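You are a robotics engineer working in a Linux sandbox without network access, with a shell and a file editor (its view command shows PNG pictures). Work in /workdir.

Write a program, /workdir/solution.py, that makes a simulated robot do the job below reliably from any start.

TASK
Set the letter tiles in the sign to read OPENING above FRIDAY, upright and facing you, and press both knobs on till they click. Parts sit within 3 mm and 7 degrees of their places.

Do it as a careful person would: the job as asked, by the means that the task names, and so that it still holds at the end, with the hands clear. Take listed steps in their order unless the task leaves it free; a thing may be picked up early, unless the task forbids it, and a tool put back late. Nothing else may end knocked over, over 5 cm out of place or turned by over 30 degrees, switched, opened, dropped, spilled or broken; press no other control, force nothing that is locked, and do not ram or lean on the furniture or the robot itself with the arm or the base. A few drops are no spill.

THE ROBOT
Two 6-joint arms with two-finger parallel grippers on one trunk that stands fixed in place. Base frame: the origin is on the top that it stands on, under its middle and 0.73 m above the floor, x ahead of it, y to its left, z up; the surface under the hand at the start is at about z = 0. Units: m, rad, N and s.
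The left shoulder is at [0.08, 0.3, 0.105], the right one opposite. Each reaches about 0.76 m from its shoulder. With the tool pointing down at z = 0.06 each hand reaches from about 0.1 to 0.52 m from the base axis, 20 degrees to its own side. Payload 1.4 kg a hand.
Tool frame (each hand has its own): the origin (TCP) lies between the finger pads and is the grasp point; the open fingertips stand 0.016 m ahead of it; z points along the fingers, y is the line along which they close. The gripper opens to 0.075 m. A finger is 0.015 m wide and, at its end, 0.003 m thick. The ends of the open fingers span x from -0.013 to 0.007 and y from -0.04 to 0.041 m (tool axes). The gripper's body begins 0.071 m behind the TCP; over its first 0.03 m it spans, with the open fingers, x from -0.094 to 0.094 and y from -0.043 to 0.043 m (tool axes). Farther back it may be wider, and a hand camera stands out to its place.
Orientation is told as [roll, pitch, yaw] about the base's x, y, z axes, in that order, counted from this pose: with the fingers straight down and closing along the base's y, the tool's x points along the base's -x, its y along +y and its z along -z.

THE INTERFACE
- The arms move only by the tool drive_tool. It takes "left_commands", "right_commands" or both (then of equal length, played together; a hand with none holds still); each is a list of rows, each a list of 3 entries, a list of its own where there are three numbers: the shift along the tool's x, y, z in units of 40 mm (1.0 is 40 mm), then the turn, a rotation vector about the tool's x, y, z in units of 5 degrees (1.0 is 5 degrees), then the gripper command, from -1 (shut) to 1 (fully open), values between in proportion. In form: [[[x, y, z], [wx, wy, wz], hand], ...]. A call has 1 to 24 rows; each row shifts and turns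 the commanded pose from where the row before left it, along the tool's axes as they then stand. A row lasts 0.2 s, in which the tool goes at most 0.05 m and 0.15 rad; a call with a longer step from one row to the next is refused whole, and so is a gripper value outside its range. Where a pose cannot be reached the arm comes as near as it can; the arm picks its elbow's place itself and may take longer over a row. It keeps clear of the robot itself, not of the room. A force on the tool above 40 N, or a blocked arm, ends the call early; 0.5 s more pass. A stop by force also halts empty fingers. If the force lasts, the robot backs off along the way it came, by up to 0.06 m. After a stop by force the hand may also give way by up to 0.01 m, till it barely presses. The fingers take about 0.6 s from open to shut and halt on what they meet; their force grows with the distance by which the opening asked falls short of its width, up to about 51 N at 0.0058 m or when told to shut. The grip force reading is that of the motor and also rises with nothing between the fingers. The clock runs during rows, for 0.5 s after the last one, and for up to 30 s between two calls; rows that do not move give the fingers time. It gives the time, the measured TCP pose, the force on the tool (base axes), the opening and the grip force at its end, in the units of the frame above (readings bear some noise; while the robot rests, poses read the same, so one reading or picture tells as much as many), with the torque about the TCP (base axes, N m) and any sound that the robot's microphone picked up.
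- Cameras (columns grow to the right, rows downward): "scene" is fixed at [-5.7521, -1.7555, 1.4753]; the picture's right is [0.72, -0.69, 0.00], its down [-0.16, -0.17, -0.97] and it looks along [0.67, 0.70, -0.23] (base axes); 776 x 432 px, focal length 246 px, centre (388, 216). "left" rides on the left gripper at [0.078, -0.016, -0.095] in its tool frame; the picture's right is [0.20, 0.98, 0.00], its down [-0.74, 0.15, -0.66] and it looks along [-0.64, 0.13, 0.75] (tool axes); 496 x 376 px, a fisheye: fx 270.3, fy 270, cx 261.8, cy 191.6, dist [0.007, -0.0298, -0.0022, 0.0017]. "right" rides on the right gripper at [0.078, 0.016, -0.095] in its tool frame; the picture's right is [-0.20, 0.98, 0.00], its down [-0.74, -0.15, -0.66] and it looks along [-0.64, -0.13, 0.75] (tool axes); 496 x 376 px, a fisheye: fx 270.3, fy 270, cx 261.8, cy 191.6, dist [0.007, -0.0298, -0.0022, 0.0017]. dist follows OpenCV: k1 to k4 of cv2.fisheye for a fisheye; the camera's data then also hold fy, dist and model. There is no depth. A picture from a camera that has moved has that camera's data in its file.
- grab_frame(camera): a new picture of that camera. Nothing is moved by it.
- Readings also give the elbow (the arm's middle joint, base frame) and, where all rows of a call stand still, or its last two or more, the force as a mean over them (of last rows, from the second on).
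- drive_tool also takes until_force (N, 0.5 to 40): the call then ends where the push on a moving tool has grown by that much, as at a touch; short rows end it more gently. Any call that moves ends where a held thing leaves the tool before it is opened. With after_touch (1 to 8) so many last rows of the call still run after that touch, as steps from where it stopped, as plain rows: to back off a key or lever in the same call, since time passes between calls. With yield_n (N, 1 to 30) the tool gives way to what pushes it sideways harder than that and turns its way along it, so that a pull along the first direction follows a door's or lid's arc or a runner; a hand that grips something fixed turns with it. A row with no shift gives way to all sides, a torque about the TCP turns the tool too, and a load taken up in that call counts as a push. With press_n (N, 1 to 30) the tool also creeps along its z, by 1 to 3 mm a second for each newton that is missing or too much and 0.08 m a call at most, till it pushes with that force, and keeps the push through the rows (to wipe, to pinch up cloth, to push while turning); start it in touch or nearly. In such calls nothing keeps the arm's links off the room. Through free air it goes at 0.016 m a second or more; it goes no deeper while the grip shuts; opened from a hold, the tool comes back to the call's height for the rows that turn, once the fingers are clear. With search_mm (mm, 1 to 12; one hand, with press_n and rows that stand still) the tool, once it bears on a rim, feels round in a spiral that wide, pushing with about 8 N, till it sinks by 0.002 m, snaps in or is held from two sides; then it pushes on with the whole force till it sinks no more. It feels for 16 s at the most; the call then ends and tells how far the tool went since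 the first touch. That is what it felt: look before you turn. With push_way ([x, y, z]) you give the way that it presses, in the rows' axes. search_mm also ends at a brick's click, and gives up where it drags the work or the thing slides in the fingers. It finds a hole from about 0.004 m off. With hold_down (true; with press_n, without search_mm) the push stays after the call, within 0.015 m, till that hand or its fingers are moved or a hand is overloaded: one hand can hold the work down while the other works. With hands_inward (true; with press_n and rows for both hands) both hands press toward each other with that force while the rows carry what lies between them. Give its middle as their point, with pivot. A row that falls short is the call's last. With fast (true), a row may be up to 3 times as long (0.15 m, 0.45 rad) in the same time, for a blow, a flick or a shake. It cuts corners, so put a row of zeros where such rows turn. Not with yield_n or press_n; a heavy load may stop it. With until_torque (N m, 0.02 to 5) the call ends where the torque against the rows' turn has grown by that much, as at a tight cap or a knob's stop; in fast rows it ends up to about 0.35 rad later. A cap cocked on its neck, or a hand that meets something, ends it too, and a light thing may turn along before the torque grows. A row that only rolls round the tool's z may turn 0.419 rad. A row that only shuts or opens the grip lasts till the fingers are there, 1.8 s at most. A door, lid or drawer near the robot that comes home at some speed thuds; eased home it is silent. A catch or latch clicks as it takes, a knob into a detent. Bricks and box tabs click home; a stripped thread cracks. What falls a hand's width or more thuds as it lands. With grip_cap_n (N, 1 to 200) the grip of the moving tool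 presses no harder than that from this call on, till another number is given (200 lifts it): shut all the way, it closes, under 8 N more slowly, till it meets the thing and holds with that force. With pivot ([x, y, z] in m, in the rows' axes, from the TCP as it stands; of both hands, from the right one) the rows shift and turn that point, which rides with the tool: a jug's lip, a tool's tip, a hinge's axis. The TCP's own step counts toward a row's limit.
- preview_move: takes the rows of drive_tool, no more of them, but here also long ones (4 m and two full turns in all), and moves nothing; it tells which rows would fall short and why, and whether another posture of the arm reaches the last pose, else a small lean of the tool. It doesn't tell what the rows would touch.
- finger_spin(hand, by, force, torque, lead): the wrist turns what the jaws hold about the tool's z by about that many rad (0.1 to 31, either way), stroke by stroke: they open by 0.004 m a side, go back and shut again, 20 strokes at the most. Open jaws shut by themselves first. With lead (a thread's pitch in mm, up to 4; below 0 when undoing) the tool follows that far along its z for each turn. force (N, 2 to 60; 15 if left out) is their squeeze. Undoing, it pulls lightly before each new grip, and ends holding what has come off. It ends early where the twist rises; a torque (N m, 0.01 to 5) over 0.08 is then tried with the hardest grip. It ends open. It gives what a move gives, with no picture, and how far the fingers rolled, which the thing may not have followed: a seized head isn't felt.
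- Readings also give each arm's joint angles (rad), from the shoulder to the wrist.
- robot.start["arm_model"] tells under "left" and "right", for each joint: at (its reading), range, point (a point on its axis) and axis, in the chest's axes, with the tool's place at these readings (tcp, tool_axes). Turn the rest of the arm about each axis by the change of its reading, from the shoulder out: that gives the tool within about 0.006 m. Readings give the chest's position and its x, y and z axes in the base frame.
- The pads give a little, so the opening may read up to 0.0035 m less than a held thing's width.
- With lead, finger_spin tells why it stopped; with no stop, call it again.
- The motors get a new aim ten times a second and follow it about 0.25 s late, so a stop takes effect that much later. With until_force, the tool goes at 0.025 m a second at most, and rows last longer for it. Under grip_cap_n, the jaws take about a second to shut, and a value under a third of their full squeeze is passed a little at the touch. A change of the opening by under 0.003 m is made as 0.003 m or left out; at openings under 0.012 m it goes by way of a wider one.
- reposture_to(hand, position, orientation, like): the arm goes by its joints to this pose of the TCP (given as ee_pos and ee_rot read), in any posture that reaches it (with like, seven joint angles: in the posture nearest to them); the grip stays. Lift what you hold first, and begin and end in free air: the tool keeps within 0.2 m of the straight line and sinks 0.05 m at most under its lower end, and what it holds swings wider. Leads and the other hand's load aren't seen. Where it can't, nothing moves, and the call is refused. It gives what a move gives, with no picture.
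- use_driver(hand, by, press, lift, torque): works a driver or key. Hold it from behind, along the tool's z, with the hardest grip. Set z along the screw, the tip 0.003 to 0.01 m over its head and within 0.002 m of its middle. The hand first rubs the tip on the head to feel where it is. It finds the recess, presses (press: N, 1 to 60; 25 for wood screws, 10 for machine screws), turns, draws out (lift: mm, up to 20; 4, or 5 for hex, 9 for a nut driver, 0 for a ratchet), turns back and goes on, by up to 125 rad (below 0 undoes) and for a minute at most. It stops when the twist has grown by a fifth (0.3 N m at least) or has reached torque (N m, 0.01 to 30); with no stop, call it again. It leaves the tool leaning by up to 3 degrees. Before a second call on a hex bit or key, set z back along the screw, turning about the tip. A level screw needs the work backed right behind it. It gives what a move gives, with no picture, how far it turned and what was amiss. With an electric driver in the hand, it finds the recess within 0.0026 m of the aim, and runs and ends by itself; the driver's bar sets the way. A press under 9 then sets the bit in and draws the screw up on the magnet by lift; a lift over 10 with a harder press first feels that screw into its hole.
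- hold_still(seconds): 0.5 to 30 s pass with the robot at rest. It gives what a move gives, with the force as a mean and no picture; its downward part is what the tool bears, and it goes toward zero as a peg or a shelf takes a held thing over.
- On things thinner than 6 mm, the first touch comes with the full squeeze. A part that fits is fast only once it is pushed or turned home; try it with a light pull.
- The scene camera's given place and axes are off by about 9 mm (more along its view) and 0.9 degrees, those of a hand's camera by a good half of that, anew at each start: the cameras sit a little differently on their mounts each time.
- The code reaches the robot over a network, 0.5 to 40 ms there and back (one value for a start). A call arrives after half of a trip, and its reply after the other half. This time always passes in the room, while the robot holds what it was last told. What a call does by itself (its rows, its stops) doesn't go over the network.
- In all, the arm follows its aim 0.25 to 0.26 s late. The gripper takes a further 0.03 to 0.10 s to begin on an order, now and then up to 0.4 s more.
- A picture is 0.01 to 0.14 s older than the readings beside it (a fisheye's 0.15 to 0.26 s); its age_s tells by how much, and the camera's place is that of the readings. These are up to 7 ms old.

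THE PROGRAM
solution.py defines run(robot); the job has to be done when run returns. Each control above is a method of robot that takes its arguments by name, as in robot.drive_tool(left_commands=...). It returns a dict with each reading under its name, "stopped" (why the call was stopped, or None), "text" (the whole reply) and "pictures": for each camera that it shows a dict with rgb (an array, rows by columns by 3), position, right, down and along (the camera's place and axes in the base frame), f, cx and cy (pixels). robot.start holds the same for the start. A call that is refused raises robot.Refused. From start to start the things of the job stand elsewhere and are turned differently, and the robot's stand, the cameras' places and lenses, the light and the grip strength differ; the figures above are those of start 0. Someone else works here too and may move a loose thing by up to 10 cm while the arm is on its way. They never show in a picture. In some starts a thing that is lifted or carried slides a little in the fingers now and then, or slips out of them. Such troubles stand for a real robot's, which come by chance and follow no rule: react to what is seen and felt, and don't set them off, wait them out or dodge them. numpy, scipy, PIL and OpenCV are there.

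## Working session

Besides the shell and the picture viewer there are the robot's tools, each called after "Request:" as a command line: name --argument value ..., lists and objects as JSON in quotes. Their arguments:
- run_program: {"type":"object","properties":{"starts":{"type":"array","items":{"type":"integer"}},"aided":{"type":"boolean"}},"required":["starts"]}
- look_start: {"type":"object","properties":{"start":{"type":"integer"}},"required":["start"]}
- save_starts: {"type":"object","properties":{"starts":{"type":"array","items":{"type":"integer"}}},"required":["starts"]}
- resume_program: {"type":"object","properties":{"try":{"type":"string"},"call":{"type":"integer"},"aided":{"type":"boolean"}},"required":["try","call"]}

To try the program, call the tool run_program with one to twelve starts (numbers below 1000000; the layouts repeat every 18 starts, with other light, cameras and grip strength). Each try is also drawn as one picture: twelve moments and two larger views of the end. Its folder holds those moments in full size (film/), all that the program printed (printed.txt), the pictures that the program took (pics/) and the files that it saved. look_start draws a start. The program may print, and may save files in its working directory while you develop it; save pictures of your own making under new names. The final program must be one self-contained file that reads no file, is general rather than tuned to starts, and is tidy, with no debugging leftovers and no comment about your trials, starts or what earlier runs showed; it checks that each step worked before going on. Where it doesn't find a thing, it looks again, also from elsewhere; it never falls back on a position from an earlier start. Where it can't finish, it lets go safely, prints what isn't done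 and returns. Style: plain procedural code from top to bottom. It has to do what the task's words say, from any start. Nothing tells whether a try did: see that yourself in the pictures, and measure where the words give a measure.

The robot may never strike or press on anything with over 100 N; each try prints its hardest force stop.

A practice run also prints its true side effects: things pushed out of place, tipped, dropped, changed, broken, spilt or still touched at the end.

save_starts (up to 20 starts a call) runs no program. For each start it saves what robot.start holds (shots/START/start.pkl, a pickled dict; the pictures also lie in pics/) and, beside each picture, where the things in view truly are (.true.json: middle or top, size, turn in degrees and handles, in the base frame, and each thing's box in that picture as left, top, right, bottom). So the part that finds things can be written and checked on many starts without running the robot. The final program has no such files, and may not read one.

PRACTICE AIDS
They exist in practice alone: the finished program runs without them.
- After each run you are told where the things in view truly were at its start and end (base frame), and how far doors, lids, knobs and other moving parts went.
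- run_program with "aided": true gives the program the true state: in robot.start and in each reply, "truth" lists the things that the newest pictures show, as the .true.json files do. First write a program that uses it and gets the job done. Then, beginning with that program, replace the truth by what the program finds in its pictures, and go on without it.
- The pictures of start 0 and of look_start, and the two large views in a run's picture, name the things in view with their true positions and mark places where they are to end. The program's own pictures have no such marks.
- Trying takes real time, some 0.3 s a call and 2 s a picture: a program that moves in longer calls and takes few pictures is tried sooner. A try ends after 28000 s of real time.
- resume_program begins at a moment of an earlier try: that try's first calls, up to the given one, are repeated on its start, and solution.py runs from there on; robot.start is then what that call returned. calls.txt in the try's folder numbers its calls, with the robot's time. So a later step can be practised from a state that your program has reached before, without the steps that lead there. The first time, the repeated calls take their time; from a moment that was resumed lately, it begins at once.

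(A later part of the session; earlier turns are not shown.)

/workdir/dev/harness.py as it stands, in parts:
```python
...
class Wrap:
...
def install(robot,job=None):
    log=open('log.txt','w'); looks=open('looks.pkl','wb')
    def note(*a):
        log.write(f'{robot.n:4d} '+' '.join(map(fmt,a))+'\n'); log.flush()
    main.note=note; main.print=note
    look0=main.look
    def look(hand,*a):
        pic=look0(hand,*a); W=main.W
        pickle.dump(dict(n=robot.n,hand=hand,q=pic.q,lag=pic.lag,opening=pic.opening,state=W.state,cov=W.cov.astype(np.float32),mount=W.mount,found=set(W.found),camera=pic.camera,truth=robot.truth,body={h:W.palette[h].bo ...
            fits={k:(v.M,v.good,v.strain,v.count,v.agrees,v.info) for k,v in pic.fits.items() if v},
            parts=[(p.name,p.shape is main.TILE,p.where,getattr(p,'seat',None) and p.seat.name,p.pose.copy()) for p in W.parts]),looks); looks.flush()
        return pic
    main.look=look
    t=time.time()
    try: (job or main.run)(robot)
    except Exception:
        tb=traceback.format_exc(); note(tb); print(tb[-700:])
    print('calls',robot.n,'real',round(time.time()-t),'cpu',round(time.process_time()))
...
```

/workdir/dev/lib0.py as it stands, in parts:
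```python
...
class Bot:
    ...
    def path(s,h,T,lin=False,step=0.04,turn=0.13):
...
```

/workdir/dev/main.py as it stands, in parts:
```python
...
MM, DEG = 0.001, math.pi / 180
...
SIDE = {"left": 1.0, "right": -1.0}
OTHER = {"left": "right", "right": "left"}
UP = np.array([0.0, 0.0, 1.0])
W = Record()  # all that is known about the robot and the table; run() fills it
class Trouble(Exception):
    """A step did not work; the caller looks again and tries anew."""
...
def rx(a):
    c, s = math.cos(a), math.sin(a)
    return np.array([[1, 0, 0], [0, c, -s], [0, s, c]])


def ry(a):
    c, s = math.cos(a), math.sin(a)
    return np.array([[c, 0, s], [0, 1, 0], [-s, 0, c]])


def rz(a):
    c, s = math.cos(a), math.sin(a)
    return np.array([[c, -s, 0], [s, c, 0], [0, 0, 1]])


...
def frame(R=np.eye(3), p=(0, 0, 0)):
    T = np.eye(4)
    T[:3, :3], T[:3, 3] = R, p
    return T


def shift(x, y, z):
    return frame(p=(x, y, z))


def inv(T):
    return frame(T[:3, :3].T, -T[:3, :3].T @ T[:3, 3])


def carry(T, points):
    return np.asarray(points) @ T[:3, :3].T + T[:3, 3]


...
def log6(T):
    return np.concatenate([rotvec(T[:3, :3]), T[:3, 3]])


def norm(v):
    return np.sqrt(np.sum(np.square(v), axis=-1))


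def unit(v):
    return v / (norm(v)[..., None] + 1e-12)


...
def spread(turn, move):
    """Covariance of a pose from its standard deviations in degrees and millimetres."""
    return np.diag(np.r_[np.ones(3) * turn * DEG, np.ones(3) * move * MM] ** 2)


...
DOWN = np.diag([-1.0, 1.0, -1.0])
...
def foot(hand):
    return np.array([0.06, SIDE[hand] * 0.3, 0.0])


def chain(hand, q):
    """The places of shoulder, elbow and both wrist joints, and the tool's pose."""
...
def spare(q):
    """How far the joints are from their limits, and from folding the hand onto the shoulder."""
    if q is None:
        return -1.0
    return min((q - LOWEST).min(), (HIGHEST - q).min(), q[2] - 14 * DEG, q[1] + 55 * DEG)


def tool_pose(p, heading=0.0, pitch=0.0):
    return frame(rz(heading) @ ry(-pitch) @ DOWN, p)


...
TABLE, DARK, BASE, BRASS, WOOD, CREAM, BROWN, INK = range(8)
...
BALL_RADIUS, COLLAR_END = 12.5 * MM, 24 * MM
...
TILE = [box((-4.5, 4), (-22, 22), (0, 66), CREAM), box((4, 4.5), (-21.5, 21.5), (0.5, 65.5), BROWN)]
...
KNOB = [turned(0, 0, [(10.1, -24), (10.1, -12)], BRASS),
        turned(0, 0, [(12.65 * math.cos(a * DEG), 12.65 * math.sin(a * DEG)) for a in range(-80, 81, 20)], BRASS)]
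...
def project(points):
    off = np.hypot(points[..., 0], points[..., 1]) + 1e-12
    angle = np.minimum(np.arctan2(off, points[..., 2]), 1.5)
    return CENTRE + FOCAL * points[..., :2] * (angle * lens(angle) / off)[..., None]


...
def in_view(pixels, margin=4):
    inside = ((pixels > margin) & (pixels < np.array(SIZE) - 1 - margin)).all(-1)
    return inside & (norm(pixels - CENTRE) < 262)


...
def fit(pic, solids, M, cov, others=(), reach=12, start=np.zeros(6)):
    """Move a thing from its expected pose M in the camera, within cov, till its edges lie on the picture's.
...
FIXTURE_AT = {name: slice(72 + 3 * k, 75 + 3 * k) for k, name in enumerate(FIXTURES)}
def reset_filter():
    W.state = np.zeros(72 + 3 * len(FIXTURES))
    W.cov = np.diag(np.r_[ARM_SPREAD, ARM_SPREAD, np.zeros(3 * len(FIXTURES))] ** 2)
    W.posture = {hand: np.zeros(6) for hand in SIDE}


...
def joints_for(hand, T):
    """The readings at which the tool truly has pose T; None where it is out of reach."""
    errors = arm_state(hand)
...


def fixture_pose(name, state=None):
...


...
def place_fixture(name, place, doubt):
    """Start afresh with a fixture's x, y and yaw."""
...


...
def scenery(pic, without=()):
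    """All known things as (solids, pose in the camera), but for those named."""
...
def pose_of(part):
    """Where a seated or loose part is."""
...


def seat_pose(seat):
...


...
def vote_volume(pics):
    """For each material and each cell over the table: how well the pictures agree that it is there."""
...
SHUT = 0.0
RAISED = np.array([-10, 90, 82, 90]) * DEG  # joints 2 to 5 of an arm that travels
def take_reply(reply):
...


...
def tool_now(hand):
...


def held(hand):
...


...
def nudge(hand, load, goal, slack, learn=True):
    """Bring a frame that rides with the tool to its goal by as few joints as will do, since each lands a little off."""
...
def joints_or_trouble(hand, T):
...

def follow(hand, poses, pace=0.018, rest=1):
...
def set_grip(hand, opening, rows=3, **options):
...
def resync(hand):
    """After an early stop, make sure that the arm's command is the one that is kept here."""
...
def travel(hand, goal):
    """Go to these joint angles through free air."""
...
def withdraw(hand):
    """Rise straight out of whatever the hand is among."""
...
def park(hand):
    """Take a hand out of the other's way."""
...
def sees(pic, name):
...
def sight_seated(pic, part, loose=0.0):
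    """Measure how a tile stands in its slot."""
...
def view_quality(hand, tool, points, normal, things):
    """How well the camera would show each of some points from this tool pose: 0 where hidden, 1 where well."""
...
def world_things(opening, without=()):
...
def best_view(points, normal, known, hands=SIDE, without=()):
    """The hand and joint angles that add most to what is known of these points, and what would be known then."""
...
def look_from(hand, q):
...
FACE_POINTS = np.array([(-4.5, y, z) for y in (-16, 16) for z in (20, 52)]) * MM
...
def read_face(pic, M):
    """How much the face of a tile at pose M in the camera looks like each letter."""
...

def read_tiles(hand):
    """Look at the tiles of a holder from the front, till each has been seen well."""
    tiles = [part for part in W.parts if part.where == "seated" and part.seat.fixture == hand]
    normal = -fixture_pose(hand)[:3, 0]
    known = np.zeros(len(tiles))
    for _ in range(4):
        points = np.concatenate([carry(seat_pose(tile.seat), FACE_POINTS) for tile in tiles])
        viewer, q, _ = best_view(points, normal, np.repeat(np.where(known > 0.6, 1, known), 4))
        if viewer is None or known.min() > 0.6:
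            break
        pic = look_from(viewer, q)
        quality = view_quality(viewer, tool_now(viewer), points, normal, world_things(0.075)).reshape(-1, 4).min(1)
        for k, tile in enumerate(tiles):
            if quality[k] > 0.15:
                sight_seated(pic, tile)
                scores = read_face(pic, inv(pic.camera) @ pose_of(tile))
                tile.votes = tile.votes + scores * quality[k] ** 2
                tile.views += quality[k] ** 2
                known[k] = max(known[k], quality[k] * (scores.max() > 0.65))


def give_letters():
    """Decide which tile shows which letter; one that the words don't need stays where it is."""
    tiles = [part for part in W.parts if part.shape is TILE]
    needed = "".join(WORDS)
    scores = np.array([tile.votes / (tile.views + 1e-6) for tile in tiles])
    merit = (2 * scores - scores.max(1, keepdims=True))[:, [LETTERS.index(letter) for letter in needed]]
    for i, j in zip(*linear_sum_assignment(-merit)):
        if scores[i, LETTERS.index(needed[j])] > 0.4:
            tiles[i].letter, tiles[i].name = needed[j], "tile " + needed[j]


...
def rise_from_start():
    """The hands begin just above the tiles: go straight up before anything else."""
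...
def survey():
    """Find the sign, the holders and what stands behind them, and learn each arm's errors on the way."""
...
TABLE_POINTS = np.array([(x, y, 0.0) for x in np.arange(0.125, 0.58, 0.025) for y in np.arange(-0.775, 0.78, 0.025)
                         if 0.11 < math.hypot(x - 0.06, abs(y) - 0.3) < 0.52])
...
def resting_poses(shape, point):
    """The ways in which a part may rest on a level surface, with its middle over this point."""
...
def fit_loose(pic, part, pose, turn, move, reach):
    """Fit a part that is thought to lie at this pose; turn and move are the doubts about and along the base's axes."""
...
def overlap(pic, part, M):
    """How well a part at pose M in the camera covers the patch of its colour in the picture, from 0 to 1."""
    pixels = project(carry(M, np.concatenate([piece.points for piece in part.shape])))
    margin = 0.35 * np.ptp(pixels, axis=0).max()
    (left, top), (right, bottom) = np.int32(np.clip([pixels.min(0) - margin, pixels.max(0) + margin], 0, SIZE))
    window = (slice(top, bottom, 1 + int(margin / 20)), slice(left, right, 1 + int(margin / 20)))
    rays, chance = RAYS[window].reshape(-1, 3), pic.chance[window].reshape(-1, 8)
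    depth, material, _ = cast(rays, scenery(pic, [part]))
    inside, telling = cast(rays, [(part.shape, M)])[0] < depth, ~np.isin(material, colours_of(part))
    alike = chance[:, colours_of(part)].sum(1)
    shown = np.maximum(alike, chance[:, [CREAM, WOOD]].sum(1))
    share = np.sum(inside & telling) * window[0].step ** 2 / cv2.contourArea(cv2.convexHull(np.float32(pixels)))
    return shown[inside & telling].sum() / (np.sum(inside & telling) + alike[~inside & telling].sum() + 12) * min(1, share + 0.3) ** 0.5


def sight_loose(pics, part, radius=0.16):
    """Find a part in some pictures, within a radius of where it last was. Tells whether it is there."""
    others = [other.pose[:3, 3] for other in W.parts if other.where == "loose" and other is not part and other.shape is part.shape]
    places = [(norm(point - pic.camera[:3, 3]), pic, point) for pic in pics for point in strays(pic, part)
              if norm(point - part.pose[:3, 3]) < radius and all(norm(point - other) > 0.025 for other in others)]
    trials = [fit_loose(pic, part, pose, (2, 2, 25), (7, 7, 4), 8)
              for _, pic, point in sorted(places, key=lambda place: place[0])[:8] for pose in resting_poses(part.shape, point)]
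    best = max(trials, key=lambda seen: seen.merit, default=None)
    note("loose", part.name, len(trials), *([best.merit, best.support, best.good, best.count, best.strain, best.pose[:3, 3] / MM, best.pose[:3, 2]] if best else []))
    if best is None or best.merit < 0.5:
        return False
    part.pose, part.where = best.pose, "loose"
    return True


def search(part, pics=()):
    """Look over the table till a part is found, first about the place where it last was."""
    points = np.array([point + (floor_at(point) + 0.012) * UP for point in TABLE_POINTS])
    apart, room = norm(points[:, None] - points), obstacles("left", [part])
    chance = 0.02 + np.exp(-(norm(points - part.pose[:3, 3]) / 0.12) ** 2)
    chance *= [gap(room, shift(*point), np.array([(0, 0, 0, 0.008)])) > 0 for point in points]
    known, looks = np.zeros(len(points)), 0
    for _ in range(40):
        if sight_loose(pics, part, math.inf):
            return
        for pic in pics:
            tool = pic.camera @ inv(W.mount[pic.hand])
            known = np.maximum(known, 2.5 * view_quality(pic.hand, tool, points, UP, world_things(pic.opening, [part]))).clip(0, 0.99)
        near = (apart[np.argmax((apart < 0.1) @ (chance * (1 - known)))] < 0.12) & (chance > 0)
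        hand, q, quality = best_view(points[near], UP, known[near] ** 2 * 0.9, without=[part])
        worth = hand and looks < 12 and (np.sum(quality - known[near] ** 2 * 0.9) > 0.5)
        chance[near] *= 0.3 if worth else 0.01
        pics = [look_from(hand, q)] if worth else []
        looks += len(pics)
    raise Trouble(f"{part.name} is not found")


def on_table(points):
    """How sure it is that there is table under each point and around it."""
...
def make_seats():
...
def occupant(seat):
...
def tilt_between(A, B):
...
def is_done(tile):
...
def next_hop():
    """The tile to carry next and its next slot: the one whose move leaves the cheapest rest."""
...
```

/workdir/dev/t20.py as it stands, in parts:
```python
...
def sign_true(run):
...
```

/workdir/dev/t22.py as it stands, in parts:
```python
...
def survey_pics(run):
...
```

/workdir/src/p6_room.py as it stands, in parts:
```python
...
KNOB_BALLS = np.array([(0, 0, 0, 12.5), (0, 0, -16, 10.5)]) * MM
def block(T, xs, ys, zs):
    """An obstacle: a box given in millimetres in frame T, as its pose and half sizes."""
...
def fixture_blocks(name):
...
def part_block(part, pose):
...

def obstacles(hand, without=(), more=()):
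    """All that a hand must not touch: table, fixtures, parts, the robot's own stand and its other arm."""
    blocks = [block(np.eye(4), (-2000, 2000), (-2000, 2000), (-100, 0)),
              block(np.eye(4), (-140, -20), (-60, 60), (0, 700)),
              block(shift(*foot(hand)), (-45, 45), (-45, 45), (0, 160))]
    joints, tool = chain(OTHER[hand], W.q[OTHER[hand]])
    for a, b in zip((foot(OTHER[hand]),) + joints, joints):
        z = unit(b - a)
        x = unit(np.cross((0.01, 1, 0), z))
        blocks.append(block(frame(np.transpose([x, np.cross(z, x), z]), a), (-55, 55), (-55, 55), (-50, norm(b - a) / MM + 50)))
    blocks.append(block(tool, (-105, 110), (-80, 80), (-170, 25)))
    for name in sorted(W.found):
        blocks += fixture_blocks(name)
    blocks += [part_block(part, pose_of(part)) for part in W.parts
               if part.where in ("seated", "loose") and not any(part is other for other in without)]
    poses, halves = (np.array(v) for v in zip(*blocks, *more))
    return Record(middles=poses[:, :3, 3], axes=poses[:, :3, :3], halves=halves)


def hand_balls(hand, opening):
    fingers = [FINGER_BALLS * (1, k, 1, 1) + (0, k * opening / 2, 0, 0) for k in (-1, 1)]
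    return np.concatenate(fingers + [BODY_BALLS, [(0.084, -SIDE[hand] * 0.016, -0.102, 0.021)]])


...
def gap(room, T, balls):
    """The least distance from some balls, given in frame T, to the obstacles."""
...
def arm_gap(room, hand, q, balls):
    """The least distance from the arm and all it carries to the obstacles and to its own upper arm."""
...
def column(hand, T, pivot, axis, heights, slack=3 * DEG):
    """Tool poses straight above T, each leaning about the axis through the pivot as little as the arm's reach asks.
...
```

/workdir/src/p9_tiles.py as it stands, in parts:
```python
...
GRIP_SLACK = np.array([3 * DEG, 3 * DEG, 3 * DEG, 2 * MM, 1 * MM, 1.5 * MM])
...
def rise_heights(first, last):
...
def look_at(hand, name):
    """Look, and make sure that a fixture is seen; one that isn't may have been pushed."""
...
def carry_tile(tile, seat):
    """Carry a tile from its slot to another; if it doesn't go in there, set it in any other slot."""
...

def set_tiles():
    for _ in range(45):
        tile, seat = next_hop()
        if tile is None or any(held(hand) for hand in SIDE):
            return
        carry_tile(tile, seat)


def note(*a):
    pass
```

```bash
cd /workdir; python3 - <<'E'
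def sub(f,a,b):
    s=open(f).read(); assert s.count(a)>=1,(f,a); open(f,'w').write(s.replace(a,b,1))
def between(f,a,b,new):
    s=open(f).read(); i=s.index(a); j=s.index(b,i) if b else len(s); open(f,'w').write(s[:i]+new+s[j:])
between('src/p6_room.py','def obstacles(','def hand_balls','''def as_room(blocks):
    poses, halves = (np.array(v) for v in zip(*blocks))
    return Record(middles=poses[:, :3, 3], axes=poses[:, :3, :3], halves=halves)


def table_blocks(without=()):
    """What stands on the table: the robot's trunk and feet, the fixtures and the parts."""
    blocks = [block(np.eye(4), (-140, -20), (-60, 60), (0, 700))]
    blocks += [block(shift(*foot(hand)), (-45, 45), (-45, 45), (0, 160)) for hand in SIDE]
    for name in sorted(W.found):
        blocks += fixture_blocks(name)
    return blocks + [part_block(part, pose_of(part)) for part in W.parts
                     if part.where in ("seated", "loose") and not any(part is other for other in without)]


def obstacles(hand, without=(), more=()):
    """All that a hand must not touch: the table, what stands on it, and the other arm."""
    blocks = [block(np.eye(4), (-2000, 2000), (-2000, 2000), (-100, 0))] + table_blocks(without) + list(more)
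    joints, tool = chain(OTHER[hand], W.q[OTHER[hand]])
    for a, b in zip(joints, joints[1:]):
        z = unit(b - a)
        x = unit(np.cross((0.01, 1, 0), z))
        blocks.append(block(frame(np.transpose([x, np.cross(z, x), z]), a), (-55, 55), (-55, 55), (-50, norm(b - a) / MM + 50)))
    return as_room(blocks + [block(tool, (-130, 110), (-80, 80), (-200, 25))])


def clearance(room, points):
    """How far each point is from the nearest obstacle."""
    off = np.abs((points[None] - room.middles[:, None]) @ room.axes) - room.halves[:, None]
    return norm(off.clip(0, None)).min(0)


''')
between('src/p7s_survey.py','def read_tiles','def give_letters','''def inspect(name):
    """Look at the sign or a holder from the front, till each slot has been seen well, and read the tiles in it.

    A tile that isn't in its slot counts as lost.
    """
    seats = [seat for seat in W.seats if seat.fixture == name]
    known, shown, fits = np.zeros((3, len(seats)))
    for _ in range(5):
        points, normal = np.concatenate([carry(seat_pose(seat), FACE_POINTS) for seat in seats]), -fixture_pose(name)[:3, 0]
        hand, q, _ = best_view(points, normal, np.repeat(np.where(known > 0.6, 1, known), 4), [h for h in SIDE if not held(h)])
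        if hand is None or known.min() > 0.6:
            break
        pic = look_from(hand, q)
        if not sees(pic, name):
            place_fixture(name, W.state[FIXTURE_AT[name]].copy(), 0.015)
            if not sees(look(hand), name):
                continue
            pic = look(hand)
        quality = view_quality(hand, tool_now(hand), points, normal, world_things(0.075)).reshape(-1, 4).min(1)
        shown = np.maximum(shown, quality)
        for k, tile in enumerate(map(occupant, seats)):
            if tile and quality[k] > 0.15:
                fits[k] = max(fits[k], sight_seated(pic, tile, 1).good)
                scores = read_face(pic, inv(pic.camera) @ pose_of(tile))
                tile.votes = tile.votes + scores * quality[k] ** 2
                tile.views += quality[k] ** 2
                quality[k] *= scores.max() > 0.65
        known = np.maximum(known, quality)
    note("inspected", name, known, shown, fits)
    for k, tile in enumerate(map(occupant, seats)):
        if tile and shown[k] > 0.4 and fits[k] < 0.4 and known[k] == 0:
            tile.pose, tile.where = pose_of(tile), "lost"
    W.doubted.discard(name)


''')
f='src/p7t_loose.py'
between(f,'    trials = [fit_loose(pic, part, pose, (2, 2, 25)','def search','''    starts = [(pic, pose) for _, pic, point in sorted(places, key=lambda place: place[0])[:8] for pose in resting_poses(part.shape, point)]
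    starts += [(pic, part.pose) for pic in pics if part.where == "loose"]
    trials = [fit_loose(pic, part, pose, (2, 2, 25), (7, 7, 4), 8) for pic, pose in starts]
    best = max(trials, key=lambda seen: seen.merit + 0.2 * seen.good, default=None)
    note("loose", part.name, len(trials), *([best.merit, best.support, best.good, best.count, best.strain, best.pose[:3, 3] / MM, best.pose[:3, 2]] if best else []))
    if best is None or best.merit < 0.55 or best.good < 0.55:
        return False
    part.pose, part.where = best.pose, "loose"
    return True


''')
sub(f,'''    apart, room = norm(points[:, None] - points), obstacles("left", [part])
    chance = 0.02 + np.exp(-(norm(points - part.pose[:3, 3]) / 0.12) ** 2)
    chance *= [gap(room, shift(*point), np.array([(0, 0, 0, 0.008)])) > 0 for point in points]
''','''    apart = norm(points[:, None] - points)
    chance = 0.02 + np.exp(-(norm(points - part.pose[:3, 3]) / 0.12) ** 2)
    chance *= clearance(as_room(table_blocks([part])), points) > 0.008
''')
sub(f,'''    pixels = project(carry(M, np.concatenate([piece.points for piece in part.shape])))
''','''    pixels = project(carry(M, np.concatenate([piece.points for piece in part.shape])))
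    if not in_view(pixels).any():
        return 0.0
''')
E
cat > src/p9k_knobs.py <<'E'
# ---------------------------------------------------------------- planning the knobs' ways

FINGER_TIPS = np.array([(x, k, 0.0) for x in (-5.5, 5.9) for k in (-1, 1)])
MOUNT_OPENING = 33 * MM


def level_grip(point, height, heading, pitch, lean, opening):
    """The tool's pose for gripping a thing about a point at some height over the table, as deep as the table lets it."""
    R = rz(heading) @ rx(lean * DEG) @ ry(-pitch * DEG) @ DOWN
    drop = -(FINGER_TIPS * (MM, opening / 2 + 2.6 * MM, 0) + (2 * MM, 0, 0)) @ R[2]
    depth = min(11 * MM, (height - 1 * MM - drop.max()) / -R[2, 2])
    return frame(R, point) @ shift(2 * MM, 0, depth - 16 * MM), depth


def standing(pose):
    return pose[2, 2] > 0.7


def knob_grip(pose, grip):
    """A grip is (quarter turns from the knob's axis, pitch, lean, play): even quarters take the ball, odd ones both ends.

    Gives the tool's pose, the opening, and how far the fingers reach past the knob's middle.
    """
    quarter, pitch, lean, play = grip
    along = pose[:3, 0] if standing(pose) else pose[:3, 2]
    by_ends = round(quarter) % 2 and not standing(pose)
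    opening = 2 * BALL_RADIUS + 12.5 * MM * by_ends + play * MM
    T, depth = level_grip(carry(pose, (0, 0, -6 * MM * by_ends)), BALL_RADIUS + 12 * MM * standing(pose),
                          math.atan2(along[1], along[0]) + quarter * math.pi / 2, pitch, lean, opening)
    return T, opening, depth


def over(hand, T, heights, slack=1 * DEG):
    """Tool poses straight above T."""
    poses = column(hand, T, T[:3, 3], T[:3, 1], heights, slack)
    if not poses:
        raise Trouble(f"the {hand} arm does not reach")
    return poses


def hold_cost(hand, room, T, balls):
    """How awkward it is to bring the tool down to this pose; inf if it can't be done."""
    if spare(joints_for(hand, T)) < 4 * DEG:
        return math.inf
    poses = column(hand, T, T[:3, 3], T[:3, 1], [0.004, 0.018, 0.034, 0.05])
    if len(poses) < 4 or tilt_between(T, poses[1]) > 5 * DEG:
        return math.inf
    joints = [joints_for(hand, pose) for pose in poses]
    clear = min(arm_gap(room, hand, q, balls) + 0.2 * (pose[2, 3] - T[2, 3]) for q, pose in zip(joints, poses))
    body = min(arm_gap(room, hand, q, balls[balls[:, 2] < -0.06]) for q in joints[:2])
    radius = norm((T[:3, 3] - foot(hand))[:2])
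    if clear < -4 * MM or body < 2 * MM:
        return math.inf
    return (0.08 * max(0, 5.5 - clear / MM) ** 2 + 0.04 * max(0, 12 - body / MM) + 0.03 * max(0, 12 - spare(joints[0]) / DEG)
            + 0.01 * tilt_between(T, poses[-1]) / DEG + 6 * max(0, radius - 0.42) + 30 * max(0, 0.16 - radius))


def post_hold(hand, post, grip):
    """The best turn for a knob on this post when the tool is at this pose in the knob's frame: cost and turn."""
    room, balls = obstacles(hand, [part for part in W.parts if part.where == "loose"]), hand_balls(hand, MOUNT_OPENING)
    trials = []
    for yaw in np.arange(36) * 10 * DEG:
        T = seat_pose(post) @ frame(rz(yaw), (0, 0, 0.002)) @ grip
        q = joints_for(hand, T)
        if spare(q) > 5 * DEG and spare(joints_for(hand, shift(0, 0, 0.04) @ T)) > 3 * DEG:
            body, tips = arm_gap(room, hand, q, balls[balls[:, 2] < -0.02]), gap(room, T, balls)
            cost = 0.06 * max(0, 15 - body / MM) + 0.08 * max(0, 4 - tips / MM) + 0.03 * max(0, 15 - spare(q) / DEG)
            cost += 0.15 * abs(q[5]) + 0.15 * abs(q[4] - math.pi / 2) + 3 * max(0, norm((T[:3, 3] - foot(hand))[:2]) - 0.45)
            trials.append((cost if body > 5 * MM and tips > -3 * MM else math.inf, frame(rz(yaw))))
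    return min(trials, key=lambda trial: trial[0], default=(math.inf, None))


def knob_picks(knob, pose, grips):
    """The ways to pick up a knob at this pose, the best first, as (cost, hand, grip)."""
    picks, things = [], world_things(0.04, [knob])
    for hand in SIDE:
        room = obstacles(hand, [knob])
        for grip in grips:
            quarter, pitch, lean, play = grip
            T, opening, depth = knob_grip(pose, grip)
            cost = hold_cost(hand, room, T, hand_balls(hand, opening)) if depth > 4.5 * MM else math.inf
            if cost < math.inf:
                cost += 0.02 * abs(lean) + 0.02 * max(0, pitch) + 0.05 * (14 - play) + 0.1 * max(0, 8 - depth / MM)
                cost += 0.3 * (round(quarter) % 2) + abs(quarter - round(quarter))
                cost += sum(norm(place - pose[:3, 3]) < 0.02 and tried[:3] == (hand, quarter, pitch) for place, tried in knob.failed)
                seen = [view_quality(hand, shift(0, 0, rise) @ T, carry(pose, KNOB_BALLS[:, :3]), UP, things) > 0 for rise in (0.024, 0.06)]
                picks.append((cost + 2 - 1.5 * seen[0].mean() - 0.5 * seen[1].mean(), hand, grip))
    return sorted(picks, key=lambda pick: pick[0])


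def free_posts():
    return [post for post in W.posts if not occupant(post)]


def post_cost(hand, post, pose, grip):
    key = (hand, post.name, grip, standing(pose))
    if key not in W.costs:
        W.costs[key] = post_hold(hand, post, inv(pose) @ knob_grip(pose, grip)[0])[0]
    return W.costs[key]


def best_mounting(knob, pose):
    """The cheapest way from this pose straight onto a post, turning the knob upright on the way: cost, hand, grip, post."""
    grips = [(0, -36, lean, 14) for lean in (0, -10, 10)]
    if standing(pose):
        grips = [(quarter / 2, pitch, 0, 14) for quarter in range(8) for pitch in (0, 20)]
    return min(((cost + post_cost(hand, post, pose, grip), hand, grip, post)
                for cost, hand, grip in knob_picks(knob, pose, grips)[:6] for post in free_posts()),
               key=lambda trial: trial[0], default=(math.inf, None, None, None))


def free_spots(part):
    """Places on the table, well apart, with room around them and within easy reach."""
    radius = np.hypot(TABLE_POINTS[:, 0] - 0.06, np.abs(TABLE_POINTS[:, 1]) - 0.3)
    clear = clearance(as_room(table_blocks([part])), TABLE_POINTS)
    usable = (on_table(TABLE_POINTS) > 0.8) & (TABLE_POINTS[:, 0] > 0.14) & (radius > 0.16) & (radius < 0.43) & (clear > 0.035)
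    spots = []
    for k in np.argsort(0.3 * np.abs(radius - 0.23) - np.minimum(clear, 0.1)):
        if usable[k] and all(norm(TABLE_POINTS[k] - spot) > 0.055 for spot in spots):
            spots.append(TABLE_POINTS[k])
    return spots[:30]


def onward_cost(knob, pose):
    """What it takes to get a knob from this pose onto a post, at once or after one more shift."""
    lying = resting_poses(KNOB, pose[:3, 3])[0]
    hands = [hand for hand in SIDE if any(post_cost(hand, post, lying, (0, -36, 0, 14)) < 1.5 for post in free_posts())]
    away = min(norm(pose[:3, 3] - foot(hand)) for hand in hands or SIDE)
    return min(best_mounting(knob, pose)[0], 2.5 + 10 * max(0, away - 0.38))


def best_shift(knob, least_gap=0.0):
    """The cheapest way to lay a knob down elsewhere so that it can go on a post from there: cost, hand, grip, new pose."""
    grips = [(quarter, pitch, lean, play) for quarter in (0, 0.8, 1, 1.2, 2, 2.8, 3, 3.2) for pitch in (0, -18, 18, -36, 36)
             for lean in (0, -10, 10, -20, 20) for play in (14, 7)]
    picks = knob_picks(knob, knob.pose, grips)
    picks = [pick for hand in SIDE for pick in [pick for pick in picks if pick[1] == hand][:6]]
    stances = [pose for spot in free_spots(knob) if picks and gap_to_sign(spot) > least_gap
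               for pose in resting_poses(KNOB, spot) if standing(pose) == standing(knob.pose)]
    onward = [onward_cost(knob, pose) for pose in stances]
    best, rooms = (math.inf, None, None, None), {hand: obstacles(hand, [knob]) for hand in SIDE}
    for k in np.argsort(onward):
        for cost, hand, grip in picks:
            if cost + onward[k] < best[0]:
                T, opening, _ = knob_grip(stances[k], grip)
                cost += onward[k] + hold_cost(hand, rooms[hand], T, hand_balls(hand, opening + 0.004))
                best = min(best, (cost, hand, grip, stances[k]), key=lambda trial: trial[0])
    return best


def gap_to_sign(point):
    return clearance(as_room(fixture_blocks("sign")), point[None])[0]


# ---------------------------------------------------------------- carrying knobs

KNOB_SLACK = np.array([3 * DEG, 3 * DEG, 2 * DEG, 2 * MM, 1 * MM, 1 * MM])
PEG_SLACK = np.array([2 * DEG, 2 * DEG, 10 * DEG, 0.6 * MM, 0.6 * MM, 1.5 * MM])
PEG = 12 * MM


def pick_knob(hand, knob, grip):
    """Take a loose knob, looking at it again on the way down."""
    def grip_poses(heights):
        return over(hand, knob_grip(knob.pose, grip)[0], heights)

    def offset(height):
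        return log6(inv(grip_poses([height])[0]) @ tool_now(hand))

    def check(radius):
        before = knob.pose
        if not sight_loose([look(hand)], knob):
            if view_quality(hand, tool_now(hand), carry(before, KNOB_BALLS[:, :3]), UP, world_things(opening, [knob])).min() == 0:
                return
            knob.where = "lost"
            raise Trouble(f"{knob.name} is not where it was")
        if standing(knob.pose):
            knob.pose[:3, :3] = before[:3, :3] if standing(before) else np.eye(3)
        if norm(knob.pose[:3, 3] - before[:3, 3]) > radius or knob.pose[:3, 2] @ before[:3, 2] < math.cos(15 * DEG):
            raise Trouble(f"{knob.name} lies otherwise than thought")

    park(OTHER[hand])
    W.grip[hand] = opening = knob_grip(knob.pose, grip)[1]
    knob.failed.append((knob.pose[:3, 3], (hand,) + grip))
    travel(hand, joints_or_trouble(hand, grip_poses(rise_heights(0, 0.06))[-1]))
    check(0.015)
    follow(hand, grip_poses(rise_heights(0.026, 0.045))[::-1])
    check(0.008)
    if abs(offset(0.026)[4]) > (grip[3] / 2 - 3) * MM:
        nudge(hand, np.eye(4), grip_poses([0.026])[0], KNOB_SLACK)
    follow(hand, grip_poses([0.003, 0.012])[::-1], 0.008, False)
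    for _ in range(3):
        note("pick knob", offset(0) / ([DEG] * 3 + [MM] * 3))
        if (np.abs(offset(0)) < 1.7 * KNOB_SLACK).all() or offset(0)[5] < -12 * MM:
            break
        nudge(hand, np.eye(4), grip_poses([0])[0], KNOB_SLACK, False)
    if offset(0)[5] > -6 * MM:
        set_grip(hand, SHUT)
    note("gripped", W.opening[hand] / MM)
    if abs(W.opening[hand] + 1 * MM - opening + grip[3] * MM) > 3.5 * MM:
        set_grip(hand, opening)
        raise Trouble(f"{knob.name} is not gripped")
    knob.failed.pop()
    knob.pose = inv(tool_now(hand)) @ knob.pose
    knob.pose[1, 3] = 0 if abs(knob.pose[1, 2]) < 0.7 else math.copysign(6 * MM, knob.pose[1, 2])
    knob.gripped, knob.where = knob.pose, hand
    follow(hand, over(hand, tool_now(hand), rise_heights(0.012, 0.06), 0))
    pic = look(hand)
    note("held", log6(inv(knob.gripped) @ knob.pose)[:3] / DEG, knob.pose[:3, 3] / MM, pic.held.good, pic.held.count, *pic.note)


def lay_down(hand, part, T):
    """Put what the hand holds down on the table, with the tool about at pose T."""
    def height(tool):
        return carry(tool @ part.pose, np.concatenate([piece.points for piece in part.shape]))[:, 2].min()

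    travel(hand, joints_or_trouble(hand, over(hand, T, rise_heights(0, 0.05), 0)[-1]))
    look(hand)
    T = shift(0, 0, -height(T)) @ T
    follow(hand, over(hand, T, rise_heights(0.008, 0.035), 0)[::-1])
    for depth in (0.003, 0.008):
        follow(hand, over(hand, T, [-depth], 0), 0.004, False)
        note("laid", height(tool_now(hand)) / MM, W.reply[hand + "_wrist_force"])
        if height(tool_now(hand)) > 4 * MM - depth:
            break
    part.pose, part.where = tool_now(hand) @ part.pose, "loose"
    set_grip(hand, W.opening[hand] + 12 * MM)
    follow(hand, over(hand, tool_now(hand), rise_heights(0.012, 0.06), 0))
    if not sight_loose([look(hand)], part):
        part.where = "lost"


def lay_aside(hand, part):
    """Put what the hand holds down at any free place that it reaches."""
    room, balls = obstacles(hand), hand_balls(hand, W.opening[hand] + 12 * MM)
    stances = [pose @ inv(part.pose) for spot in free_spots(part) for pose in resting_poses(part.shape, spot)]
    stances += [tool_pose(spot + 0.02 * UP, heading) for spot in free_spots(part) for heading in np.arange(-90, 91, 45) * DEG]
    costs = [hold_cost(hand, room, T, balls) + 2 * (k >= len(stances) - 5 * len(free_spots(part))) for k, T in enumerate(stances)]
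    if min(costs, default=math.inf) == math.inf:
        raise Trouble(f"there is no place for {part.name}")
    lay_down(hand, part, stances[np.argmin(costs)])


def sight_mounted(pic, knob):
    """Whether the picture shows a knob on its post."""
    M = inv(pic.camera) @ seat_pose(knob.seat)
    seen = fit(pic, KNOB, M, spread(1.5, np.array([1.5, 1.5, 3])), scenery(pic, [knob]), 8)
    note("mounted", log6(inv(M) @ seen.M)[3:] / MM, seen.good, seen.count, seen.support, overlap(pic, knob, seen.M))
    return seen.good > 0.45 or overlap(pic, knob, seen.M) > 0.6


def mount_knob(hand, knob, post):
    """Slip the knob in the hand over the peg of a post, and let go."""
    def goal(height, aside):
        return seat_pose(post) @ shift(*aside, height) @ turn

    def offset():
        return carry(inv(seat_pose(post)) @ tool_now(hand) @ knob.pose, (0, 0, -COLLAR_END)) + COLLAR_END * UP

    def aim(height, aside, free=True):
        nudge(hand, knob.pose @ shift(0, 0, -COLLAR_END), goal(height, aside) @ shift(0, 0, -COLLAR_END), PEG_SLACK, free)
        note("  aimed", height / MM, offset() / MM, W.reply[hand + "_wrist_force"])

    cost, turn = post_hold(hand, post, inv(knob.pose))
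    if cost == math.inf:
        raise Trouble(f"the {hand} arm does not reach {post.name}")
    travel(hand, joints_or_trouble(hand, goal(0.04, (0, 0)) @ inv(knob.pose)))
    look_at(hand, "sign")
    note("above", offset() / MM)
    ahead = unit(((turn @ inv(knob.pose))[:2, 2]))
    for along, across in ((0, 0), (0, 0), (2.5, 0), (-2.5, 0), (0, 2), (0, -2), (4.5, 0), (-4.5, 0)):
        aside = (along * ahead + across * ahead[::-1] * (-1, 1)) * MM
        aim(PEG + 12 * MM, aside)
        if norm(offset()[:2] - aside) > 5 * MM:
            aim(PEG + 10 * MM, aside)
        pic = look_at(hand, "sign")
        note("near", offset() / MM, pic.held.good, pic.held.support, pic.fits["sign"].good, *pic.note)
        for _ in range(4):
            if norm(offset()[:2] - aside) < 1.2 * MM and offset()[2] < PEG + 6 * MM:
                break
            aim(PEG + 4 * MM, aside)
        aim(PEG - 7 * MM, aside, False)
        aim(0, aside, False)
        look(hand)
        note("down", offset() / MM)
        if offset()[2] < PEG / 2 and norm(offset()[:2]) < 7 * MM:
            break
    else:
        raise Trouble(f"{knob.name} does not go onto {post.name}")
    knob.where, knob.seat, knob.pose = "seated", post, np.eye(4)
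    set_grip(hand, MOUNT_OPENING)
    follow(hand, over(hand, tool_now(hand), [0.012, 0.025, 0.04], 0))
    sight_mounted(look(hand), knob)


def press_knob(knob):
    """Press a knob home with the tips of the nearly shut fingers, till it clicks."""
    def press_pose(heading, pitch, height):
        return tool_pose(seat_pose(knob.seat)[:3, 3] + height * UP, heading, pitch) @ shift(0, 0, -0.029)

    trials = []
    for hand in SIDE:
        room, balls = obstacles(hand, [knob]), hand_balls(hand, 0.008)
        radial = math.atan2(*(seat_pose(knob.seat)[:3, 3] - foot(hand))[1::-1])
        for aside, pitch in itertools.product(np.arange(-60, 61, 30) * DEG, np.arange(5, 36, 5) * DEG):
            joints = [joints_for(hand, press_pose(radial + aside, pitch, height)) for height in (0, 0.025)]
            if min(map(spare, joints)) > 3 * DEG and arm_gap(room, hand, joints[0], balls) > 8 * MM:
                trials.append((abs(pitch - 7 * DEG) + 0.1 * abs(aside), hand, (radial + aside, pitch)))
    if not trials:
        raise Trouble(f"neither arm reaches {knob.seat.name}")
    _, hand, way = min(trials)
    park(OTHER[hand])
    W.grip[hand] = 0.008
    travel(hand, joints_or_trouble(hand, press_pose(*way, 0.025)))
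    for force in (24, 30):
        if not sight_mounted(look_at(hand, "sign"), knob):
            knob.pose, knob.where = seat_pose(knob.seat), "lost"
            raise Trouble(f"{knob.name} is not on {knob.seat.name}")
        for _ in range(4):
            nudge(hand, np.eye(4), press_pose(*way, 0.007), GRIP_SLACK * (1, 1, 3, 0.5, 1, 1))
            if norm((inv(press_pose(*way, 0.007)) @ tool_now(hand))[:3, 3] * (1, 1, 0.5)) < 2 * MM:
                break
        nudge(hand, np.eye(4), press_pose(*way, -0.002), GRIP_SLACK * (1, 1, 3, 0.5, 1, 1), False)
        note("tips", (inv(press_pose(*way, 0)) @ tool_now(hand))[:3, 3] / MM, W.reply[hand + "_wrist_force"], np.array(way) / DEG)
        play({hand: [W.command[hand]] * 12}, press_n=force)
        note("pressed", (inv(press_pose(*way, 0)) @ tool_now(hand))[:3, 3] / MM, W.reply[hand + "_wrist_force"])
        knob.clicked = W.clicks > sum(other.clicked for other in W.knobs)
        W.command[hand] = W.q[hand].copy()
        follow(hand, over(hand, tool_now(hand), [0.015, 0.03, 0.045], 0), free=False)
        W.adrift.add(hand)
        resync(hand)
        if knob.clicked:
            return
        follow(hand, [press_pose(*way, 0.025)])
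    raise Trouble(f"{knob.name} does not click")


def shift_knob(knob, hand, grip, pose):
    print(f"{knob.name}: to a better place with the {hand} hand")
    note(str(grip), pose[:3, 3] / MM)
    pick_knob(hand, knob, grip)
    lay_down(hand, knob, knob_grip(pose, grip)[0])


def advance_knob(knob):
    """Do the next thing that a knob needs: find it, shift it, put it on a post or press it."""
    if knob.where in SIDE:
        lay_aside(knob.where, knob)
    elif knob.where == "lost":
        search(knob)
    elif knob.where == "seated":
        press_knob(knob)
    else:
        cost, hand, grip, post = best_mounting(knob, knob.pose)
        shifting = best_shift(knob) if cost > 1 else (math.inf,)
        note("costs", cost, shifting[0])
        if shifting[0] + 0.6 < cost:
            shift_knob(knob, *shifting[1:])
        elif cost < math.inf:
            print(f"{knob.name}: to {post.name} with the {hand} hand")
            pick_knob(hand, knob, grip)
            mount_knob(hand, knob, post)
        else:
            knob.where = "lost"
            raise Trouble(f"there is no way to take {knob.name}")


E
cat > src/pz_run.py <<'E'
# ---------------------------------------------------------------- the job

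def attempt(step, *arguments):
    """Do a step; if it fails, say why and get the hands clear. Tells whether it worked."""
    try:
        step(*arguments)
        return True
    except Trouble as trouble:
        print(f"{trouble}; trying anew")
    for hand in SIDE:
        try:
            withdraw(hand)
        except Trouble as trouble:
            print(trouble)
    return False


def begin(robot):
    vars(W).clear()
    W.robot, W.q, W.opening, W.mount, W.costs, W.merit = robot, {}, {}, {}, {}, {}
    W.parts, W.found, W.doubted, W.adrift, W.misses, W.clicks, W.leaning = [], set(), set(), set(SIDE), [], 0, False
    take_reply(robot.start)
    W.command = {hand: W.q[hand].copy() for hand in SIDE}
    W.grip = {hand: 0.075 for hand in SIDE}
    W.trail = {hand: TRAIL.copy() for hand in SIDE}
    W.trail_cov = {hand: np.array([np.diag(row ** 2) for row in TRAIL_SPREAD]) for hand in SIDE}
    reset_filter()
    make_seats()


def take_stock():
    """Find the fixtures, read the tiles in the holders and find the knobs."""
    rise_from_start()
    pics = survey()
    W.tiles = [Record(name="a spare tile", shape=TILE, where="seated", seat=seat, pose=np.eye(4), letter=None, votes=0, views=0)
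               for seat in W.seats if seat.fixture != "sign"]
    W.knobs = [Record(name=f"the {count} knob", shape=KNOB, where="lost", pose=shift(0, 0, 9), failed=[], clicked=False)
               for count in ("first", "second")]
    W.parts = W.tiles + W.knobs
    for knob in W.knobs:
        sight_loose(pics, knob, math.inf)
    for hand in SIDE:
        attempt(inspect, hand)
    give_letters()
    note("letters", "".join(tile.letter or "-" for tile in W.tiles), np.array([np.max(tile.votes / (tile.views + 1e-6)) for tile in W.tiles]))
    for knob in W.knobs:
        if knob.where == "lost":
            attempt(search, knob, pics)


def clear_sign():
    """A knob on or beside the sign would be hard to take once the tiles stand there: move it away first."""
    for knob in W.knobs * 3:
        if knob.where in SIDE or knob.where == "lost" and knob.pose[2, 3] < 1:
            attempt(advance_knob, knob)
        if knob.where == "loose" and gap_to_sign(knob.pose[:3, 3]) < 0.045:
            cost, *way = best_shift(knob, 0.06)
            if cost < math.inf:
                attempt(shift_knob, knob, *way)


def set_tiles():
    for _ in range(45):
        for name in sorted(W.doubted):
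            attempt(inspect, name)
        tile, seat = next_hop()
        if tile is None or any(held(hand) for hand in SIDE):
            return
        carry_tile(tile, seat)


def set_knobs():
    W.costs = {key: cost for key, cost in W.costs.items() if len(key) != 4}
    for _ in range(24):
        waiting = [knob for knob in W.knobs if not knob.clicked]
        if waiting:
            attempt(advance_knob, min(waiting, key=lambda knob: best_mounting(knob, knob.pose)[0] if knob.where == "loose" else -1))


def run(robot):
    begin(robot)
    take_stock()
    clear_sign()
    set_tiles()
    set_knobs()
    attempt(inspect, "sign")
    for hand in SIDE:
        attempt(park, hand)
    undone = [f"slot {seat.name} lacks its {seat.letter}" for seat in W.seats[:13] if not (occupant(seat) and is_done(occupant(seat)))]
    undone += [f"{knob.name} is not pressed on" for knob in W.knobs if not knob.clicked]
    print("Not done: " + "; ".join(undone) if undone else "The sign is set and both knobs have clicked.")
E
python3 - <<'E'
s=open('/workdir/src/p9_tiles.py').read(); i=s.index('def set_tiles'); j=s.index('def note'); open('/workdir/src/p9_tiles.py','w').write(s[:i]+s[j:])
s=open('/workdir/dev/harness.py').read()
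s=s.replace("    main.note=note; main.print=note\n","    def say(*a):\n        note('PRINT',*a)\n        if 'Not done' in a[0] or 'is set' in a[0]: print(*a)\n    main.note=note; main.print=say\n")
open('/workdir/dev/harness.py','w').write(s)
E
cat > solution.py <<'E'
import sys; sys.path.insert(0,'/workdir/dev')
import harness
def run(robot): harness.run(robot)
E
python3 dev/build.py; cd dev; python3 -m pyflakes main.py 2>/dev/null | head; cat off.py | head -20
```

```text
import sys,json,time,pickle; sys.path.insert(0,'/workdir/dev')
import build; build.build()
import main
from main import *
from mont import mont
np.set_printoptions(suppress=True,precision=3,linewidth=220)
RUNS={**{s:f'007_start{s}' for s in (0,1,2,3,5,6,7,8,9)},**{s%18:f'008_start{s}' for s in (4,10,11,12,13,14,15,16,35)}}
RUNS=dict(sorted(RUNS.items()))
def load(run):
    P=[];T={}
    for l in open(f'/workdir/runs/{run}/log.jsonl'):
        d=json.loads(l)
        if d['kind']=='move': last=d
        if d['kind']!='pic': continue
        h=d['h']; q=inverse(h,read_pose(d['r'],h)); c=d['cam']
        C=frame(np.array([-np.array(c['right']),-np.array(c['down']),c['along']]).T,c['position'])
        P.append(Record(hand=h,n=d['n'],tag=d['tag'],q=q,lag=inverse(h,np.array(last['cmd'][h]))-q,opening=d['r'][h+'_opening'],gripper=hand_shape(d['r'][h+'_opening']),
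            image=cv2.imread(f'/workdir/runs/{run}/im{d["n"]:03d}.png')[::-1,::-1,::-1].copy(),mount=inv(read_pose(d['r'],h))@C))
        for t in d['truth'] or []: T[(t['name'],tuple(np.round(t['centre'],2)))]=t
    return P,list(T.values())
```

```bash
cd /workdir; cat > dev/exp2.py <<'E'
import main,os
from main import *
def job(robot):
    begin(robot); take_stock(); clear_sign()
    for _ in range(2):
        tile,seat=next_hop(); carry_tile(tile,seat)
    set_knobs(); main.print("Not done",[k.clicked for k in W.knobs])
E
cat > solution.py <<'E'
import sys; sys.path.insert(0,'/workdir/dev')
import harness,exp2
def run(robot): harness.run(robot,exp2.job)
E
cd dev; cat > t24.py <<'E'
from t22 import *
main.note=lambda *a: None
for s in eval(sys.argv[1]):
    P,K=survey_pics(f'014_start{s}'); t0=time.time(); W.costs={}; W.q={h:np.r_[-15*DEG,RAISED,0] for h in SIDE}
    W.table=gaussian_filter(np.float32(vote_volume(P)[TABLE,0]>0.1),2)
    off=fixture_pose('sign')[:3,3]-__import__('t20').sign_true(f'014_start{s}')
    ks=[Record(name='knob',shape=KNOB,where='loose',failed=[],pose=frame(rz((t['yaw']-90)*DEG)@ry(84*DEG),np.array(t['centre'])+off)@shift(0,0,0.006)) for t in K]
    tiles=W.parts[:]; W.parts+=ks
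    for k in ks:
        if gap_to_sign(k.pose[:3,3])<0.045:
            b=best_shift(k,0.06); print(s,'  early',k.pose[:3,3],round(b[0],2),b[1:3],b[3] is not None and b[3][:3,3],round(time.time()-t0))
            if b[3] is not None: k.pose=b[3]
    for p,seat in zip(tiles,W.seats[:13]): p.seat=seat
    W.costs={}
    for _ in range(6):
        w=[k for k in ks if k.where=='loose']
        if not w: break
        k=min(w,key=lambda k:best_mounting(k,k.pose)[0]); m=best_mounting(k,k.pose); b=best_shift(k) if m[0]>1 else (math.inf,)
        if b[0]+.6<m[0]: print(s,'  shift',k.pose[:3,3],round(b[0],2),b[1:3],b[3][:3,3],round(time.time()-t0)); k.pose=b[3]
        elif m[0]<math.inf: print(s,'  mount',k.pose[:3,3],round(m[0],2),m[1:3],m[3].name); k.where,k.seat,k.pose='seated',m[3],np.eye(4)
        else: print(s,'STUCK',k.pose[:3,3]); break
E
(python3 t24.py "[36,37,38,39,41,42]" > /tmp/a.txt 2>&1 &) ; python3 t24.py "[44,45,46,48,51,52]" > /tmp/b.txt 2>&1; sleep 20; cat /tmp/a.txt /tmp/b.txt
```

```text
36   early [ 0.2 -0.2  0.0] 0.0 ('right', (0, 0, 0, 14)) [ 0.2 -0.5  0.0] 5
36   mount [ 0.2 -0.5  0.0] 0.0 ('right', (0, -36, 0, 14)) the left post
36   shift [ 0.4  0.1  0.0] 0.38 ('left', (2, 0, -10, 14)) [ 0.1 -0.1  0.0] 9
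36   mount [ 0.1 -0.1  0.0] 0.11 ('right', (0, -36, 0, 14)) the right post
37   mount [ 0.2 -0.4  0.0] 0.15 ('right', (0, -36, 0, 14)) the right post
37   shift [ 0.4  0.0  0.0] 0.82 ('left', (1, 0, 0, 14)) [ 0.2  0.5  0.0] 5
37   mount [ 0.2  0.5  0.0] 0.15 ('left', (0, -36, 0, 14)) the left post
38   shift [ 0.3  0.4  0.0] 0.05 ('left', (2, -18, 0, 14)) [ 0.2  0.5  0.0] 5
38   mount [ 0.2  0.5  0.0] 0.05 ('left', (0, -36, 0, 14)) the left post
38   shift [ 0.5 -0.4  0.0] 0.22 ('right', (0, 0, 0, 14)) [ 0.1 -0.1  0.0] 9
38   mount [ 0.1 -0.1  0.0] 0.17 ('right', (0, -36, 0, 14)) the right post
39   shift [ 0.4  0.2  0.0] 0.07 ('left', (2, 0, 0, 14)) [ 0.1  0.0  0.0] 5
39   mount [ 0.1  0.0  0.0] 0.07 ('left', (0, -36, 0, 14)) the left post
39   shift [ 0.4 -0.4  0.0] 0.19 ('right', (2, 0, 0, 14)) [ 0.1 -0.1  0.0] 9
39   mount [ 0.1 -0.1  0.0] 0.19 ('right', (0, -36, 0, 14)) the right post
41   early [ 0.2 -0.0  0.0] 0.01 ('left', (2, 0, 0, 14)) [ 0.1 -0.1  0.0] 5
41   mount [ 0.1 -0.1  0.0] 0.09 ('right', (0, -36, 0, 14)) the left post
41   shift [ 0.4 -0.6  0.0] 0.27 ('right', (2, 0, 0, 14)) [ 0.1 -0.1  0.0] 8
41   mount [ 0.1 -0.1  0.0] 0.18 ('right', (0, -36, 0, 14)) the right post
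42   shift [ 0.4  0.4  0.0] 0.01 ('left', (0, 0, 0, 14)) [ 0.2 -0.1  0.0] 5
42   mount [ 0.2 -0.1  0.0] 0.01 ('right', (0, -36, 0, 14)) the right post
42   shift [ 0.4  0.2  0.0] 0.38 ('left', (1, -18, 0, 14)) [ 0.1  0.0  0.0] 9
42   mount [ 0.1  0.0  0.0] 0.07 ('left', (0, -36, 0, 14)) the left post
44   mount [ 0.3  0.3  0.0] 0.26 ('left', (0, -36, 0, 14)) the left post
44   shift [ 0.3 -0.6  0.0] 0.22 ('right', (2, 0, 0, 14)) [ 0.1 -0.1  0.0] 4
44   mount [ 0.1 -0.1  0.0] 0.06 ('right', (0, -36, 0, 14)) the right post
45   early [ 0.2 -0.1  0.0] 0.01 ('right', (2, 0, 0, 14)) [ 0.2  0.1  0.0] 5
45   early [ 0.4 -0.3  0.0] 0.79 ('right', (0.8, -18, 0, 14)) [ 0.2 -0.1  0.0] 9
45   mount [ 0.2  0.1  0.0] 0.04 ('left', (0, -36, 0, 14)) the left post
45   mount [ 0.2 -0.1  0.0] 0.4 ('right', (0, -36, 0, 14)) the right post
46   early [ 0.4 -0.2  0.0] 0.01 ('right', (0, 0, 0, 14)) [ 0.1 -0.1  0.0] 4
46   mount [ 0.1 -0.1  0.0] 0.01 ('right', (0, -36, 0, 14)) the left post
46   mount [ 0.4  0.0  0.0] 0.55 ('right', (0, -36, 0, 14)) the right post
48   mount [ 0.2  0.3  0.0] 0.56 ('left', (0, -36, 0, 14)) the left post
48   mount [ 0.3 -0.4  0.0] 0.94 ('right', (0, -36, -10, 14)) the right post
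51   shift [ 0.4  0.2  0.0] 0.23 ('left', (2, 0, -10, 14)) [ 0.2 -0.0  0.0] 5
51   mount [ 0.2 -0.0  0.0] 0.0 ('right', (0, -36, 0, 14)) the right post
51   shift [ 0.5 -0.1  0.0] 0.58 ('right', (2, 0, 10, 14)) [ 0.1  0.1  0.0] 8
51   mount [ 0.1  0.1  0.0] 0.07 ('left', (0, -36, 0, 14)) the left post
52   early [ 0.3 -0.0  0.0] 1.76 ('right', (3, -18, 10, 14)) [ 0.2 -0.1  0.0] 5
52   mount [ 0.2 -0.1  0.0] 0.15 ('right', (0, -36, 0, 14)) the right post
52   mount [ 0.3  0.5  0.0] 0.15 ('left', (0, -36, 0, 14)) the left post
```

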